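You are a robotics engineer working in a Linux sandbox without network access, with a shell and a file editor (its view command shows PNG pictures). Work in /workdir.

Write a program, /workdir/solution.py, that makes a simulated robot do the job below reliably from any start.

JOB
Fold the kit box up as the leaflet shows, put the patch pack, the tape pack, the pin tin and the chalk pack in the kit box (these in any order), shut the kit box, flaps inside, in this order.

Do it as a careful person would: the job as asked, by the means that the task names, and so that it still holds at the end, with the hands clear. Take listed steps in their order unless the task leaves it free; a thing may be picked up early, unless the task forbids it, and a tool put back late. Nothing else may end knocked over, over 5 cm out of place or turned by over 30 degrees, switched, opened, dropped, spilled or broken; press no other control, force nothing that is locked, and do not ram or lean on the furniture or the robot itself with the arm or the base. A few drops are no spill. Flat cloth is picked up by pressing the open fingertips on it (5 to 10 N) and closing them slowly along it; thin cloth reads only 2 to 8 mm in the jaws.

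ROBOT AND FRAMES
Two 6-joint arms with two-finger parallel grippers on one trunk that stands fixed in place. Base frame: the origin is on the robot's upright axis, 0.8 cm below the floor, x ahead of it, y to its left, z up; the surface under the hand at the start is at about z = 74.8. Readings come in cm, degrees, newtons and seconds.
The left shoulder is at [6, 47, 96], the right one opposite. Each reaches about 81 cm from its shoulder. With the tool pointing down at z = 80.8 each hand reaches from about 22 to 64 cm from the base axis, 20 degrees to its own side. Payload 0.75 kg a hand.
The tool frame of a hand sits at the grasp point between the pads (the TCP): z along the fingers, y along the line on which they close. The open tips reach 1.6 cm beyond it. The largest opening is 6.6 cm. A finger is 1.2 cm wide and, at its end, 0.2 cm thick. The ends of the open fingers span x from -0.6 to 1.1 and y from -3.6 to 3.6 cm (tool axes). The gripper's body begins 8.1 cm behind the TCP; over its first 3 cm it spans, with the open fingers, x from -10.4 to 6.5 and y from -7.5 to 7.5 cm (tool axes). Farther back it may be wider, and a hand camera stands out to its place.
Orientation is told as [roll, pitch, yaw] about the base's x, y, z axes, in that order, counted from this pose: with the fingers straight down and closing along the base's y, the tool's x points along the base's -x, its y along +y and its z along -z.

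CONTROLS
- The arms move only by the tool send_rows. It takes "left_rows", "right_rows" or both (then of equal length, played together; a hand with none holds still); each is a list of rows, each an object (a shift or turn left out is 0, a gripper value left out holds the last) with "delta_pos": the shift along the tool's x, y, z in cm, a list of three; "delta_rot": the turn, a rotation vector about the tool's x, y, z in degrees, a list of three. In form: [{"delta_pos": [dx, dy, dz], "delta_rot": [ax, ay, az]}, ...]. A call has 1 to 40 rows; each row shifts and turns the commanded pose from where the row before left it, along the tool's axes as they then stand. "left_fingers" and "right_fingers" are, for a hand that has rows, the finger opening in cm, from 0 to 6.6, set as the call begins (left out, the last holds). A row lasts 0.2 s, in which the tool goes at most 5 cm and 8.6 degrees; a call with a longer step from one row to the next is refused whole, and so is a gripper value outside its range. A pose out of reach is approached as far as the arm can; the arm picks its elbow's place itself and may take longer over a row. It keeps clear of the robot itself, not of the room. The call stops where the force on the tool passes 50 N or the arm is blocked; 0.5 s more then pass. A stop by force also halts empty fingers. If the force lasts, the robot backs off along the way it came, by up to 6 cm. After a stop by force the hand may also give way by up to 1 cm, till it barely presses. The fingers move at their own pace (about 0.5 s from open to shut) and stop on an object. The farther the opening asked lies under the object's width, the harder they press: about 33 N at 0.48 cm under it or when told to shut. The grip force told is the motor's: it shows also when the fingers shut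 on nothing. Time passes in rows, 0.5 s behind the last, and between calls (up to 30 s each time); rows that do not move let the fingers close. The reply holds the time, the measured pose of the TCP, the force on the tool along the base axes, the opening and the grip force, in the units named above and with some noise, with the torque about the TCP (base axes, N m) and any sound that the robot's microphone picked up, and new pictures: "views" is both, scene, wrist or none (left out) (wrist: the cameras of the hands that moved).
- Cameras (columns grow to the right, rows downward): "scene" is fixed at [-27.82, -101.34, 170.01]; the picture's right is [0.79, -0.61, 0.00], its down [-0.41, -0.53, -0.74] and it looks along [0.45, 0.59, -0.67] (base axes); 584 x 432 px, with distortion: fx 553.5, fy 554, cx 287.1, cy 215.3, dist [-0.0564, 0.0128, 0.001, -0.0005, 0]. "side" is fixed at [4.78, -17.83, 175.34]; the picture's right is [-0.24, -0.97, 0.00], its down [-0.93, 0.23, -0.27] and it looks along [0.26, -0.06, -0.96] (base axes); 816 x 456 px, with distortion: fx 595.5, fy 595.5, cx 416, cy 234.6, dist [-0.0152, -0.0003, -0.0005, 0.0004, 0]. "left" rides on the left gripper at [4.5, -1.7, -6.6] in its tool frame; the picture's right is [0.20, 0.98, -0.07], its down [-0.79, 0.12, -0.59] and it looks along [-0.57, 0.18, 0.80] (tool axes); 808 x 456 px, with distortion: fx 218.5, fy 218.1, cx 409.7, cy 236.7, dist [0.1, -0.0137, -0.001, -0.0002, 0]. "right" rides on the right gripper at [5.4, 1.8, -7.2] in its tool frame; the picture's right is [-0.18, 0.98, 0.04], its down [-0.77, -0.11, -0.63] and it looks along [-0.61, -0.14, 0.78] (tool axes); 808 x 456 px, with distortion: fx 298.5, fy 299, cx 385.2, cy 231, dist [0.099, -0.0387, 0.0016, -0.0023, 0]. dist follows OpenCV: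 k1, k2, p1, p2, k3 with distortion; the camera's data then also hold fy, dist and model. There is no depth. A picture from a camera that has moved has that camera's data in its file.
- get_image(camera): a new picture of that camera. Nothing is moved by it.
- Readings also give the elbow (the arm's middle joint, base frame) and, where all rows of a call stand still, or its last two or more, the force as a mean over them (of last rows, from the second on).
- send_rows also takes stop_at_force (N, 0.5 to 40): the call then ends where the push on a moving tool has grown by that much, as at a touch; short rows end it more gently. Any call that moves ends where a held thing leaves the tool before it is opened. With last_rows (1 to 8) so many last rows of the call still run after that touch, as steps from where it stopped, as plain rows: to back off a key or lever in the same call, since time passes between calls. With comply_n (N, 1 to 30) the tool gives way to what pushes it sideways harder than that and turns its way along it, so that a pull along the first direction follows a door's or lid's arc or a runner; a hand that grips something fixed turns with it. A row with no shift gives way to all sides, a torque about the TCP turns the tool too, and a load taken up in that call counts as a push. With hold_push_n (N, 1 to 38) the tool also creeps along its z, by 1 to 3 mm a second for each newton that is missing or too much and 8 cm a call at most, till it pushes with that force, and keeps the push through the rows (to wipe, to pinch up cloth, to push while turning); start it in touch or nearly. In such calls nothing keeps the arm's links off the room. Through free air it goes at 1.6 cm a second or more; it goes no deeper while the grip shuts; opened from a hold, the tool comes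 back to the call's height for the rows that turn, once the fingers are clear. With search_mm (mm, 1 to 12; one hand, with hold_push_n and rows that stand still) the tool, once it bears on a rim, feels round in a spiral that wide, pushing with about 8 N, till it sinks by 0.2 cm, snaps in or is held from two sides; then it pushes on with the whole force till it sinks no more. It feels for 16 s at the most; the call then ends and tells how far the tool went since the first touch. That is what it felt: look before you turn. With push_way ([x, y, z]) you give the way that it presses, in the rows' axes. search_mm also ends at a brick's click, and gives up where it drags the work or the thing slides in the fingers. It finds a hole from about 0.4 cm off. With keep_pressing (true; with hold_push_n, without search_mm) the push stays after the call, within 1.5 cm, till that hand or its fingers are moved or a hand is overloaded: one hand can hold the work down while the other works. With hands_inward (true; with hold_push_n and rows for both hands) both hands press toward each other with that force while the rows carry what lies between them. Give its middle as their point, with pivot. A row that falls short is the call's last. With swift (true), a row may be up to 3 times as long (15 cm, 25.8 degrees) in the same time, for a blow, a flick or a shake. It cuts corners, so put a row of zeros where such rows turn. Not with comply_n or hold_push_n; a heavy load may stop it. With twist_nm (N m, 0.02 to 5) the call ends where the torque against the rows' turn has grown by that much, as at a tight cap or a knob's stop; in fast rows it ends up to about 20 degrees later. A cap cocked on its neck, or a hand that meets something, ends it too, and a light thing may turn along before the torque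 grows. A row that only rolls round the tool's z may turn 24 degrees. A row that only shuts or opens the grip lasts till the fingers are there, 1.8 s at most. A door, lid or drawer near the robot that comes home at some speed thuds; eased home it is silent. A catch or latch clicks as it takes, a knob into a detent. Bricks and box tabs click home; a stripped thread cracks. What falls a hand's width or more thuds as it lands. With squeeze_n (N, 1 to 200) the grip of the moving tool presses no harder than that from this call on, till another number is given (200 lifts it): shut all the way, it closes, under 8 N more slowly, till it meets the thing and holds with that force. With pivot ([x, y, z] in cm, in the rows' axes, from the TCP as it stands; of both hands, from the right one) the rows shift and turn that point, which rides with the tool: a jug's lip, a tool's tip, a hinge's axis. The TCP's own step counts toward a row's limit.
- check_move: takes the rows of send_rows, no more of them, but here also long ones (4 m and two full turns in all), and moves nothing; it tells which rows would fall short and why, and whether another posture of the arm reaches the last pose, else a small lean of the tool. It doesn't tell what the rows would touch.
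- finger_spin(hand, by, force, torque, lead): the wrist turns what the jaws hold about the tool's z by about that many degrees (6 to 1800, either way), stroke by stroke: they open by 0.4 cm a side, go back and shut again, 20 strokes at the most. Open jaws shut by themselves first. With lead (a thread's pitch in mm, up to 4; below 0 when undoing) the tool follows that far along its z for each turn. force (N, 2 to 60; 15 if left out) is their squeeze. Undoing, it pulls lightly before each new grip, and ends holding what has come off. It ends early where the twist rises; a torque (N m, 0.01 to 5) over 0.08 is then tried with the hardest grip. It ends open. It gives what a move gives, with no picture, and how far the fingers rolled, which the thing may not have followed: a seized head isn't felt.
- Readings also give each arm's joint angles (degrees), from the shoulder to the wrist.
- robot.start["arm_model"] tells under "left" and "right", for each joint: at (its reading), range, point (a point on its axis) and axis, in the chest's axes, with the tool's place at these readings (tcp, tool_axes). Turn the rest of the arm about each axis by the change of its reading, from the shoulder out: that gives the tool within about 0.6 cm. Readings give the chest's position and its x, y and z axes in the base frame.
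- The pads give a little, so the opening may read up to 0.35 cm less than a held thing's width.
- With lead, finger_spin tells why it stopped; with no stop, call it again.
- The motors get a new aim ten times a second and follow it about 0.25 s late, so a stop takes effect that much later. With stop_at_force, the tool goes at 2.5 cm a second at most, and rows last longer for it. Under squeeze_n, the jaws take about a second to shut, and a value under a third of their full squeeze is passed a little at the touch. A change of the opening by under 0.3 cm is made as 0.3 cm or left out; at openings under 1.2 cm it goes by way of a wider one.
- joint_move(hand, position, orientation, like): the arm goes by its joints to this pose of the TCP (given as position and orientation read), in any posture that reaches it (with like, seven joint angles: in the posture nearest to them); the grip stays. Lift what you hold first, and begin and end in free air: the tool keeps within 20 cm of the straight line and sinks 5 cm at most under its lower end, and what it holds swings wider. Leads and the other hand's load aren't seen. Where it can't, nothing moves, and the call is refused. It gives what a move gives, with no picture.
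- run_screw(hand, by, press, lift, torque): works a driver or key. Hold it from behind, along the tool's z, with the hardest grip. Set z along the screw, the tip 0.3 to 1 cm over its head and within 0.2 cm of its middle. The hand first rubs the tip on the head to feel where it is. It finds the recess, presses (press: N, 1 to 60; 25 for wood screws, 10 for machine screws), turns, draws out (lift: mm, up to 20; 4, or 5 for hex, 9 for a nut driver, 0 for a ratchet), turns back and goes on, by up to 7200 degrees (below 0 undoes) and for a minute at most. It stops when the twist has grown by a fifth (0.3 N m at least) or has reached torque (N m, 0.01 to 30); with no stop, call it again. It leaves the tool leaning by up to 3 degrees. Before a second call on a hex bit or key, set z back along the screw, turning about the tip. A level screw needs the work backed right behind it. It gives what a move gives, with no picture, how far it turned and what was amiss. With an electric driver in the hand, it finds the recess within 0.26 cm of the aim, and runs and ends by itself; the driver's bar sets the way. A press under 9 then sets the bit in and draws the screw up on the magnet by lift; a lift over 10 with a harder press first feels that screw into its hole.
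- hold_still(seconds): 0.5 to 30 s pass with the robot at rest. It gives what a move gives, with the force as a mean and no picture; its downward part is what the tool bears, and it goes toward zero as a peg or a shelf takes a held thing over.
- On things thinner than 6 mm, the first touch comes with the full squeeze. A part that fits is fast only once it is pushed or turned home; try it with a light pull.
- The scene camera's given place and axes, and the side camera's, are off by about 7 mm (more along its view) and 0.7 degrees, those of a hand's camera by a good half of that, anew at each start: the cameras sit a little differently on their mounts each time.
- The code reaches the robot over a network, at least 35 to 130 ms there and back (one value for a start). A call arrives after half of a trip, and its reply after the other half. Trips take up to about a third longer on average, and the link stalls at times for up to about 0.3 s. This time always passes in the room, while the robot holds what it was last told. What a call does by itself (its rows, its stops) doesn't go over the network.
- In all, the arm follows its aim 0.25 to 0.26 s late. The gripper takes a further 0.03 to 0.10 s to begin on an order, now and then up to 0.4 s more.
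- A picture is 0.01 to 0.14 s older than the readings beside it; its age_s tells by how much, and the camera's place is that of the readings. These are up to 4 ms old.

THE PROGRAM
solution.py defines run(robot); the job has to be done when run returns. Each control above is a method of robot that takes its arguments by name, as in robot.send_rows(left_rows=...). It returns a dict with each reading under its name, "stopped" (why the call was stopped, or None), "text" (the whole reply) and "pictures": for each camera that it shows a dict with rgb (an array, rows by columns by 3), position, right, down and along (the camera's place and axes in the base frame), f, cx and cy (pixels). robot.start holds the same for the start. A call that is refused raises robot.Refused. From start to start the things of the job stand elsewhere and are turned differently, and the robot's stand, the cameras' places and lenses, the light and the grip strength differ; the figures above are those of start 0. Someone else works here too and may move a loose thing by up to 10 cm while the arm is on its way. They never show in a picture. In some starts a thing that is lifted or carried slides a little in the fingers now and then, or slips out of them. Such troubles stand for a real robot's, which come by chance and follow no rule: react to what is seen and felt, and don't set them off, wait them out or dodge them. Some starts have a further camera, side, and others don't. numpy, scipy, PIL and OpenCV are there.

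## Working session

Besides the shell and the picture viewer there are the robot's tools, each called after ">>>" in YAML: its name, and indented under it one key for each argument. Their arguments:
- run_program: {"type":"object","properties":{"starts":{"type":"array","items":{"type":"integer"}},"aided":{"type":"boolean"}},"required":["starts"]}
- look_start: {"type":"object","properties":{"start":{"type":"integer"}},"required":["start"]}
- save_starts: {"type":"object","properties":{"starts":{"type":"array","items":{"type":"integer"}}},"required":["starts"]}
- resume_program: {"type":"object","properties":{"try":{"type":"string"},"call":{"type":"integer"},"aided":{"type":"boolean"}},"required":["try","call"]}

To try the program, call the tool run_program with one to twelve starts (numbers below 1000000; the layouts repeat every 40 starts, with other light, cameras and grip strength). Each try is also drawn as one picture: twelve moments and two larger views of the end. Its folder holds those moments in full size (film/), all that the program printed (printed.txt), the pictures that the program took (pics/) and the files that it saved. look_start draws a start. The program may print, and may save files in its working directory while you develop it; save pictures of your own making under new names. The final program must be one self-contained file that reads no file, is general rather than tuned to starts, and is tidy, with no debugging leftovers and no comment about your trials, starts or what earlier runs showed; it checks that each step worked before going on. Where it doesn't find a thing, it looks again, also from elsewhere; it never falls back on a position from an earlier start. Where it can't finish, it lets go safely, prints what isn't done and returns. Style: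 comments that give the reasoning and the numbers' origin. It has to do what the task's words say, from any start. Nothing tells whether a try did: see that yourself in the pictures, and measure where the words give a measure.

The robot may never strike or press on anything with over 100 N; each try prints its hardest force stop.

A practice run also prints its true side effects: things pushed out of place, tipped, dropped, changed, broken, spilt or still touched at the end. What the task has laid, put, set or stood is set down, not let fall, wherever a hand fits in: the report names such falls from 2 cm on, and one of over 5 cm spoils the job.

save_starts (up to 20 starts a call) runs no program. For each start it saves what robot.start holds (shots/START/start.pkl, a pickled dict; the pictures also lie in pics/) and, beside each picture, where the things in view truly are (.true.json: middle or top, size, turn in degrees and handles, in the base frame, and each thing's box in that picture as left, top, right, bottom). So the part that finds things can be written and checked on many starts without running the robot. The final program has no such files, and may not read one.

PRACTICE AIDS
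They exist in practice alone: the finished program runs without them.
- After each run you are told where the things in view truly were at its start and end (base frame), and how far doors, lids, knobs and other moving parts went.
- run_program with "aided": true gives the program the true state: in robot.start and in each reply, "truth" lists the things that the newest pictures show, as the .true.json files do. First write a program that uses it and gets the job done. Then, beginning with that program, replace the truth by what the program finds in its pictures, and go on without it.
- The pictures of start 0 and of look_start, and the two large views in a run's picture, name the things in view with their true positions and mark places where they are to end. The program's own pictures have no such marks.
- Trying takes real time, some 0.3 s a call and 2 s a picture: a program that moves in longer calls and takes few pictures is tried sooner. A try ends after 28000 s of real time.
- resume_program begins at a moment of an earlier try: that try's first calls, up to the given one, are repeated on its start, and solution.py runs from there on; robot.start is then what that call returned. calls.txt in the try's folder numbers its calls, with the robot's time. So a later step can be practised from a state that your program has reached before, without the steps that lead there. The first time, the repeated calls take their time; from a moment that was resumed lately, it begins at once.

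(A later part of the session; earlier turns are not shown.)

```bash
cd /workdir && ls runs | tail -8 && wc -l src/*.py
```

```text
045_start40
045_start44
045_start51
045_start66
046_start40
046_start44
046_start51
046_start66
  373 src/p1.py
  136 src/p2.py
   94 src/p3.py
  258 src/p4.py
  129 src/p5.py
  361 src/p6.py
  137 src/p7.py
  160 src/p8.py
  200 src/p9.py
 1848 total
```

```bash
cd /workdir && cat src/p1.py src/p2.py
```

```text
"""Fold the kit box, pack the four things and shut the lid with its flaps inside.

Lengths are in cm, angles in degrees (joint vectors in radians), forces in N.
A pose is (point, axes); a hand's point lies midway between its fingertips.

The box frame has its origin on the table under the middle of the floor panel,
Y towards the front wall and X towards the side wall that is farther from the robot.

Three properties of the card shape every step:
  * A crease keeps about 0.6 of the largest angle it was held at, so a panel that
    has to stand upright is bent to about 150 degrees first.
  * Card edges stick on the fingers (friction about 1.3), so a finger follows the
    arc of the panel that it moves and is never meant to slide on it.
  * The blank slides under a fraction of a newton, so a finger always holds it down.
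"""
from collections import namedtuple
from functools import cached_property
from itertools import combinations, product

import cv2
import numpy as np
from scipy import ndimage
from scipy.spatial import cKDTree
from scipy.spatial.transform import Rotation

HANDS = ("left", "right")
EX, EY, UP = np.eye(3)
OPEN = 6.6


class Setback(Exception):
    """A step did not go as it should; it can be tried again after a new look."""


# ---------------------------------------------------------------- geometry

def cos(degrees):
    return np.cos(np.radians(degrees))


def sin(degrees):
    return np.sin(np.radians(degrees))


def norm(v):
    return np.linalg.norm(v, axis=-1)


def unit(v):
    v = np.asarray(v, float)
    return v / (norm(v)[..., None] + 1e-12)


def other(hand):
    return HANDS[hand == "left"]


def about(index, radians):
    """Rotation matrices about the x, y or z axis (index 0, 1, 2), for any array of angles."""
    i, j = (index + 1) % 3, (index + 2) % 3
    R = np.zeros(np.shape(radians) + (3, 3))
    R[..., index, index] = 1
    R[..., i, i] = R[..., j, j] = np.cos(radians)
    R[..., j, i] = np.sin(radians)
    R[..., i, j] = -R[..., j, i]
    return R


def turn(axis, degrees):
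    return cv2.Rodrigues(np.radians(degrees) * np.asarray(axis, float))[0]


def frame(z, y):
    """Tool axes with the fingers along z, closing as nearly as possible along y."""
    z = unit(z)
    y = unit(y - z * np.dot(y, z))
    return np.column_stack([np.cross(y, z), y, z])


def turn_between(a, b):
    """Rotation vector from pose a to pose b, in a's axes and in degrees."""
    return np.degrees(Rotation.from_matrix(a[1].T @ b[1]).as_rotvec())


def blend(a, b, t):
    return a[0] + (b[0] - a[0]) * t, a[1] @ turn(turn_between(a, b), t)


def steps_between(a, b, shift, degrees):
    return max(1, int(np.ceil(max(norm(b[0] - a[0]) / shift, norm(turn_between(a, b)) / degrees))))


def shifted(pose, by):
    return pose[0] + by, pose[1]


def wrapped(degrees, period=360):
    return (degrees + period / 2) % period - period / 2


# ---------------------------------------------------------------- the arms

# Link geometry, as robot.start["arm_model"] gives it.
SHOULDER = {"left": np.array([6.0, 47.0, 96.0]), "right": np.array([6.0, -47.0, 96.0])}
UPPER_ARM, FOREARM, WRIST_TO_TIP, TCP_TO_TIP = 30.585, 30.0, 21.63, 1.65
UPPER_ARM_CRANK = np.radians(11.23)
FLANGE = np.array([[0, 0, 1.0], [0, 1, 0], [-1, 0, 0]])
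POINTING_DOWN = np.diag([-1.0, 1.0, -1.0])
READING_SIGN = {"left": np.array([-1, 1, 1, -1, 1, -1]), "right": np.ones(6)}

# Working range of the joints: a little inside their limits, and with the wrist bent
# by 12 degrees or more, since its two rolls swing wildly when it is straight.
JOINT_LOW = np.array([-100, -95, 5, -110, 12, -172])
JOINT_HIGH = np.array([100, 68, 165, 110, 123, 172])

# How far each joint trails its command, identified from commanded against read angles:
# degrees per N m of outer load, degrees per N m of own weight, and the friction band.
JOINT_GIVE = np.array([0.8, 0.15, 0.12, 0.85, 0.32, 3.5])
JOINT_SAG = np.array([0, -0.152, -0.114, -0.75, -0.3, 0])
JOINT_BAND = np.array([0.1, 0.166, 0.38, 0.18, 0.23, 0.2])
JOINT_BAND_PER_LOAD = np.array([0, 0.094, 0, 0, 0, 0])

# Spheres (x, y, z, radius; tool axes, from the fingertips) that cover the gripper's body:
# finger rail, bracket on the -x side, camera on the +x side, motor and wrist.
BODY = np.array([
    (0, 5.5, -11.5, 2.2), (0, -5.5, -11.5, 2.2), (0, 2.2, -12, 2.7), (0, -2.2, -12, 2.7),
    (-8.7, 0, -13.3, 2.9), (-5, 0, -14, 2.3), (5, 1.4, -8.8, 1.5), (5, -1.4, -8.8, 1.5),
    (3, 0, -11.5, 2.0), (0, 0, -16.5, 3.2), (0, 0, -21.6, 3.6)])


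def hand_spheres(opening):
    """BODY followed by spheres along the two tapered fingers."""
    fingers = [(0, side * (opening / 2 + out), z, radius) for side in (1, -1)
               for out, z, radius in ((0.9, -8, 1.9), (0.7, -5, 1.7), (0.3, -2, 0.9))]
    return np.vstack([BODY, fingers])


def carried_by(pose, points):
    """Points given in the axes of a pose (or of an array of poses), in the outer frame."""
    return pose[0][..., None, :] + points[..., :3] @ np.swapaxes(pose[1], -1, -2)


def chain(hand, q):
    """The hand's pose, and a point on each joint's axis with that axis."""
    waist = about(2, q[0])
    elbow = SHOULDER[hand] + (waist @ about(1, q[1] + UPPER_ARM_CRANK))[:, 2] * UPPER_ARM
    forearm = waist @ about(1, q[1] + q[2] - np.pi / 2)
    wrist = elbow + forearm[:, 0] * FOREARM
    rolled = forearm @ about(0, q[3])
    axes = rolled @ about(1, q[4]) @ about(0, q[5]) @ FLANGE
    points = np.array([SHOULDER[hand], SHOULDER[hand], elbow, wrist, wrist, wrist])
    lines = np.array([UP, waist[:, 1], waist[:, 1], forearm[:, 0], rolled[:, 1], axes[:, 2]])
    return (wrist + axes[:, 2] * WRIST_TO_TIP, axes), points, lines


def forward(hand, q):
    return chain(hand, q)[0]


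def inverse(hand, pose):
    """Joint angles for a pose (or an array of poses), and the room left in cm.

    The room is negative out of reach; 4 degrees to a joint's limit count as 1 cm.
    """
    point, axes = pose
    wrist = point - axes[..., 2] * WRIST_TO_TIP - SHOULDER[hand]
    out, span = norm(wrist[..., :2]), norm(wrist)
    waist = np.arctan2(wrist[..., 1], wrist[..., 0])
    corner = (UPPER_ARM ** 2 + span ** 2 - FOREARM ** 2) / (2 * UPPER_ARM * span)
    lean = np.arctan2(out, wrist[..., 2]) - np.arccos(np.clip(corner, -1, 1))
    dip = np.arctan2(UPPER_ARM * np.cos(lean) - wrist[..., 2], out - UPPER_ARM * np.sin(lean))
    M = about(1, -dip) @ about(2, -waist) @ axes @ FLANGE.T
    shoulder = lean - UPPER_ARM_CRANK
    q = np.stack([waist, shoulder, dip - shoulder + np.pi / 2,
                  np.arctan2(M[..., 1, 0], -M[..., 2, 0]), np.arccos(np.clip(M[..., 0, 0], -1, 1)),
                  np.arctan2(M[..., 0, 1], M[..., 0, 2])], axis=-1)
    to_limits = np.minimum(np.degrees(q) - JOINT_LOW, JOINT_HIGH - np.degrees(q)).min(axis=-1)
    return q, np.minimum(to_limits / 4, UPPER_ARM + FOREARM - 0.6 - span)


def weight_torques(pose, points, lines):
    """Torque (N m) of the arm's own weight about each joint, from three lumped masses."""
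    lumps = ((1, 0.8, 0.3 * points[1] + 0.7 * points[2]),
             (2, 0.75, 0.4 * points[2] + 0.6 * points[3]),
             (5, 0.75, points[3] + pose[1] @ [-1, 0, 8]))
    torques = np.zeros(6)
    for last, mass, centre in lumps:
        torques[:last + 1] += force_torques(centre, -UP * mass * 9.81, points, lines)[:last + 1]
    return torques


def force_torques(at, force, points, lines):
    return np.sum(np.cross((at - points) / 100, force) * lines, axis=1)


def read_pose(reply, hand):
    axes = Rotation.from_euler("xyz", reply[hand + "_orientation"], degrees=True).as_matrix()
    axes = axes @ POINTING_DOWN
    return reply[hand + "_position"] + axes[:, 2] * TCP_TO_TIP, axes


def tool_centre(pose):
    return shifted(pose, -pose[1][:, 2] * TCP_TO_TIP)


class Arm:
    """One arm's calibration, and the command that makes its soft joints end up at their aim."""

    def __init__(self, hand, reply):
        self.hand = hand
        self.offset = np.zeros(6)            # true joint angles minus read ones
        self.mount = camera_mount(reply, hand)
        self.mat_colours = []                # the mat as this arm's camera has shown it so far
        self.sent = read_pose(reply, hand)   # the pose that the robot was last told
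        self.q = inverse(hand, self.sent)[0]  # the joint readings aimed at
        self.way = np.zeros(6)               # direction in which each joint last moved
        self.trim = np.zeros(6)              # degrees added after a look at the readings
        self.force = np.zeros(3)             # force that the fingertips are to exert

    def pose(self):
        return forward(self.hand, self.q + self.offset)

    def solve(self, pose):
        q, room = inverse(self.hand, pose)
        if room < -0.5:
            raise Setback(f"a pose is out of the {self.hand} hand's reach")
        return q - self.offset

    def command_for(self, q):
        """Aim at q and return the pose to send: q plus sag, friction band and load."""
        change = np.degrees(q - self.q)
        self.q = q
        self.way = np.clip(self.way + change / 0.1, -1, 1)
        self.trim *= np.exp(-np.abs(change).max() / 15)
        pose, points, lines = chain(self.hand, q)
        weight = weight_torques(pose, points, lines)
        lag = (JOINT_SAG * weight + self.way * (JOINT_BAND + JOINT_BAND_PER_LOAD * np.abs(weight))
               + JOINT_GIVE * force_torques(pose[0], self.force, points, lines) + self.trim)
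        return forward(self.hand, q + np.radians(lag))


class Drive:
    """Moves both hands through true poses, and keeps the latest readings."""

    def __init__(self, robot):
        self.robot = robot
        self.reply = robot.start
        self.arms = {hand: Arm(hand, robot.start) for hand in HANDS}
        self.clicks = 0

    def aim(self, hand):
        return self.arms[hand].pose()

    def joints(self, hand):
        return inverse(hand, read_pose(self.reply, hand))[0]

    def at(self, hand):
        return forward(hand, self.joints(hand) + self.arms[hand].offset)

    def opening(self, hand):
        return self.reply[hand + "_opening"]

    def push(self, hand):
        return self.reply[hand + "_wrist_force"][2]

    def take(self, reply):
        self.reply = reply
        self.clicks += sum(line.count("click") for line in reply["text"].split("\n")
                           if line.startswith("heard"))

    def wait(self, seconds):
        self.take(self.robot.hold_still(seconds=seconds))

    def play(self, tracks, **options):
        """Run joint tracks of equal length, cut into rows of legal size and calls of 40."""
        rows = {hand: [] for hand in tracks}
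        for qs in zip(*tracks.values()):
            legs = {hand: (self.arms[hand].sent, self.arms[hand].command_for(q))
                    for hand, q in zip(tracks, qs)}
            count = max(steps_between(a, b, 4.5, 8.4) for a, b in legs.values())
            for hand, (a, b) in legs.items():
                poses = [tool_centre(blend(a, b, i / count)) for i in range(count + 1)]
                rows[hand] += [{"delta_pos": (p[1].T @ (n[0] - p[0])).tolist(),
                                "delta_rot": turn_between(p, n).tolist()}
                               for p, n in zip(poses, poses[1:])]
                self.arms[hand].sent = b
        for first in range(0, max(map(len, rows.values())), 40):
            part = {hand + "_rows": rows[hand][first:first + 40] for hand in tracks}
            self.take(self.robot.send_rows(**part, **options))
            if self.reply["stopped"]:
                for hand in tracks:
                    self.start_from_readings(hand)
                raise Setback(f"the move was stopped ({self.reply['stopped']})")

    def start_from_readings(self, hand):
        """After a stop the robot holds the pose that it has got to."""
        arm = self.arms[hand]
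        arm.force, arm.way, arm.trim = np.zeros(3), np.zeros(6), np.zeros(6)
        arm.q = self.joints(hand)
        arm.sent = arm.command_for(arm.q)

    def move_both(self, paths, step=2.5, degrees=6.5, still=0, **options):
        """Go straight through lists of poses, at most step cm and so many degrees a row."""
        paths = {hand: [self.aim(hand)] + path for hand, path in paths.items()}
        tracks = {hand: [] for hand in paths}
        for legs in zip(*(zip(path, path[1:]) for path in paths.values())):
            count = max(steps_between(a, b, step, degrees) for a, b in legs)
            for hand, (a, b) in zip(paths, legs):
                tracks[hand] += [self.arms[hand].solve(blend(a, b, (i + 1) / count))
                                 for i in range(count)]
        self.play({hand: track + track[-1:] * still for hand, track in tracks.items()}, **options)

    def move(self, hand, *poses, fingers=None, **options):
        if fingers is not None:
            options[hand + "_fingers"] = float(np.clip(fingers, 0, OPEN))
        self.move_both({hand: list(poses) or [self.aim(hand)]}, **options)

    def rise(self, hand, height, **options):
        """Take the load off the fingertips, then go straight up as far as the arm reaches."""
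        self.arms[hand].force = np.zeros(3)
        poses = [shifted(self.aim(hand), UP * h) for h in np.linspace(0, height, 5)]
        self.move(hand, *[p for p in poses if inverse(hand, p)[1] > -0.5], step=4, **options)

    def settle(self, hand):
        """In free air, trim away what the lag model has missed (down to about 1 mm)."""
        arm = self.arms[hand]
        for _ in range(3):
            miss = norm(self.at(hand)[0] - arm.pose()[0])
            if miss < 0.1:
                return
            if miss > 1.2:
                raise Setback(f"the {hand} hand is held {miss:.1f} cm off its aim")
            error = np.degrees(arm.q - self.joints(hand))
            reverses = (error * arm.way < 0) & (np.abs(error) > 0.12)
            arm.way[reverses] = np.sign(error[reverses])
            arm.trim += 0.7 * error
            self.move(hand)

    def keep_push(self, hand, newtons):
        """Correct the downward push of the next move by what the last reading lacks."""
        force = self.arms[hand].force
        force[2] = np.clip(force[2] - 0.7 * (newtons - self.push(hand)), -2 * newtons, 0)

    def press(self, hand, pose, newtons):
        """From just above a surface: line up, touch down and bear on it."""
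        self.move(hand, shifted(pose, UP * 0.7))
        self.settle(hand)
        self.move(hand, pose, step=0.35)
        self.arms[hand].force = -UP * 0.7 * newtons
        for _ in range(4):
            self.move(hand)
            if self.push(hand) > 0.85 * newtons:
                return
            self.keep_push(hand, newtons)
        if self.push(hand) < 0.5 * newtons:
            raise Setback(f"the {hand} hand found nothing to press on")

    def resend(self, hand):
        """Rows are relative, so tell the robot the absolute pose again whenever it is safe."""
        arm = self.arms[hand]
        point, axes = tool_centre(arm.sent)
        angles = Rotation.from_matrix(axes @ POINTING_DOWN).as_euler("xyz", degrees=True)
        posture = np.insert(np.degrees(arm.q) * READING_SIGN[hand], 2, 0)
        try:
            self.take(self.robot.joint_move(
                hand=hand, position=point.tolist(), orientation=angles.tolist(), like=posture.tolist()))
        except self.robot.Refused:
            pass
        if norm(self.at(hand)[0] - arm.pose()[0]) > 2.5:
            self.start_from_readings(hand)
            raise Setback(f"the {hand} hand did not get where it was sent")


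# ---------------------------------------------------------------- the box

CARD = 0.3   # thickness; every crease turns about the middle of it
WALL = 5.3   # height of all four walls

# A panel hangs on its parent by a crease that lies `at` cm from the middle in direction
# `out`. The outlines are the die-cut of the flat blank, measured in top views.
Panel = namedtuple("Panel", "parent out at width outline")


def die_cut():
    def mirrored(*half):
        return list(half) + [(-x, y) for x, y in half[::-1]]

    panels = {
        "floor": Panel(None, EY, 0, 0, mirrored((8.65, -8.16), (8.65, 8.16))),
        "front": Panel("floor", EY, 8.16, WALL, mirrored((8.7, 8.16), (8.7, 13.46))),
        "rim": Panel("front", EY, 13.46, 0.68, mirrored((8.4, 13.46), (8.4, 14.14))),
        "inner": Panel("rim", EY, 14.14, 5.06, mirrored((8.4, 14.14), (8.05, 19.2))),
        "back": Panel("floor", -EY, 8.16, WALL, mirrored((8.55, -13.45), (8.55, -8.16))),
        "lid": Panel("back", -EY, 13.45, 15.35, mirrored((8.2, -28.8), (8.2, -13.45))),
        "tuck": Panel("lid", -EY, 28.8, 4.5, mirrored((6.5, -33.3), (7.6, -28.8)))}
    ear = [(8.95, 7.85), (13.75, 7.85), (13.75, 11.9), (12.7, 13.8), (8.95, 13.8)]
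    wing = [(8.2, -14.1), (9.0, -14.4), (10.2, -15.4), (11.5, -17.1), (12.6, -19.0),
            (12.6, -26.4), (8.2, -28.1)]
    side = [(8.65, -7.85), (13.95, -7.85), (13.95, 7.85), (8.65, 7.85)]
    tab = [(3.1, 19.2), (6.4, 19.2), (6.3, 19.5), (3.2, 19.5)]
    for name, s in (("far", 1), ("near", -1)):
        wall = name + " side"
        panels[wall] = Panel("floor", s * EX, 8.65, WALL, np.multiply(side, (s, 1)))
        panels[name + " front ear"] = Panel(wall, EY, 7.81, 6.0, np.multiply(ear, (s, 1)))
        panels[name + " back ear"] = Panel(wall, -EY, 7.81, 6.0, np.multiply(ear, (s, -1)))
        panels[name + " wing"] = Panel("lid", s * EX, 8.2, 4.4, np.multiply(wing, (s, 1)))
        panels[name + " tab"] = Panel("inner", EY, 19.2, 0.3, np.multiply(tab, (s, 1)))
    return panels


PANELS = die_cut()


def panel_sides(outline):
    """Start, end and outward normal of each side of a convex outline."""
    starts = np.column_stack([outline, np.zeros(len(outline))])
    ends = np.roll(starts, -1, axis=0)
    normals = unit(np.cross(ends - starts, UP))
    outward = np.sign(np.sum(normals * (starts - starts.mean(axis=0)), axis=1))
    return starts, ends, normals * outward[:, None]


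SIDES = [panel_sides(panel.outline) for panel in PANELS.values()]


def edge_samples(spacing=0.7):
    """Along both faces of every panel's rim: panel number, point, rim normal, face normal."""
    rows = []
    for number, sides in enumerate(SIDES):
        for start, end, normal in zip(*sides):
            count = round(norm(end - start) / spacing)
            for i, face in product(range(count), (1, -1)):
                point = start + (end - start) * (i + 0.5) / count + UP * CARD * (face > 0)
                rows.append((number, point, normal, UP * face))
    return [np.array(column) for column in zip(*rows)]


EDGE_PANEL, EDGE_POINT, EDGE_NORMAL, EDGE_FACE = edge_samples()


def panel_poses(angles):
    """For each panel, the pose that takes points of the flat blank into the box frame."""
    poses = {None: (np.zeros(3), np.eye(3))}
    for name, panel in PANELS.items():
        crease = panel.out * panel.at + UP * CARD / 2
        bend = turn([panel.out[1], -panel.out[0], 0], angles[name])
        point, axes = poses[panel.parent]
        poses[name] = point + axes @ (crease - bend @ crease), axes @ bend
    del poses[None]
    return poses


def folded_edges(angles):
    """The edge samples of the folded card in the box frame: points, rim and face normals."""
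    points, axes = (np.array(part)[EDGE_PANEL] for part in zip(*panel_poses(angles).values()))
    at, normal, face = (np.einsum("nij,nj->ni", axes, v) for v in (EDGE_POINT, EDGE_NORMAL, EDGE_FACE))
    return points + at, normal, face


def card_cloud(angles):
    """Points all over the folded card (rims, and two rings inside them), for clearances."""
    points = folded_edges(angles)[0]
    middles = np.array([points[EDGE_PANEL == n].mean(axis=0) for n in range(len(PANELS))])[EDGE_PANEL]
    return np.vstack([points[::4], (0.3 * middles + 0.7 * points)[::8], (0.7 * middles + 0.3 * points)[::16]])


def first_card_hit(angles, eye, points):
    """Where the rays from eye through points first meet card (1 = at the point, inf = never)."""
    first = np.full(len(points), np.inf)
    for (origin, axes), (starts, _, normals) in zip(panel_poses(angles).values(), SIDES):
        source, rays = (eye - origin) @ axes, (points - eye) @ axes
        t = (CARD / 2 - source[2]) / (rays[:, 2] + 1e-12)
        inside = ((source + rays * t[:, None]) @ normals.T <= np.sum(starts * normals, axis=1)).all(axis=1)
        first = np.where(inside & (t > 0), np.minimum(first, t), first)
    return first


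def place_pose(place, table):
    """Pose of the box frame for a place (x, y, turn) or an array of places."""
    place = np.asarray(place, float)
    point = place.copy()
    point[..., 2] = table
    return point, about(2, np.radians(place[..., 2]))


class Box:
    """What is known of the box: where it lies and how far each crease is bent."""

    def __init__(self, table):
        self.table = table
        self.place = None
        self.angles = dict.fromkeys(PANELS, 0.0)

    def pose(self):
        return place_pose(self.place, self.table)

    def lid_angles(self):
        """The back wall's angle and the lid's, both counted from the table."""
        return np.cumsum([self.angles["back"], self.angles["lid"]])

    def to_world(self, pose):
        origin, axes = self.pose()
        return origin + axes @ pose[0], axes @ pose[1]

    def to_box(self, points):
        origin, axes = self.pose()
        return (points - origin) @ axes
```

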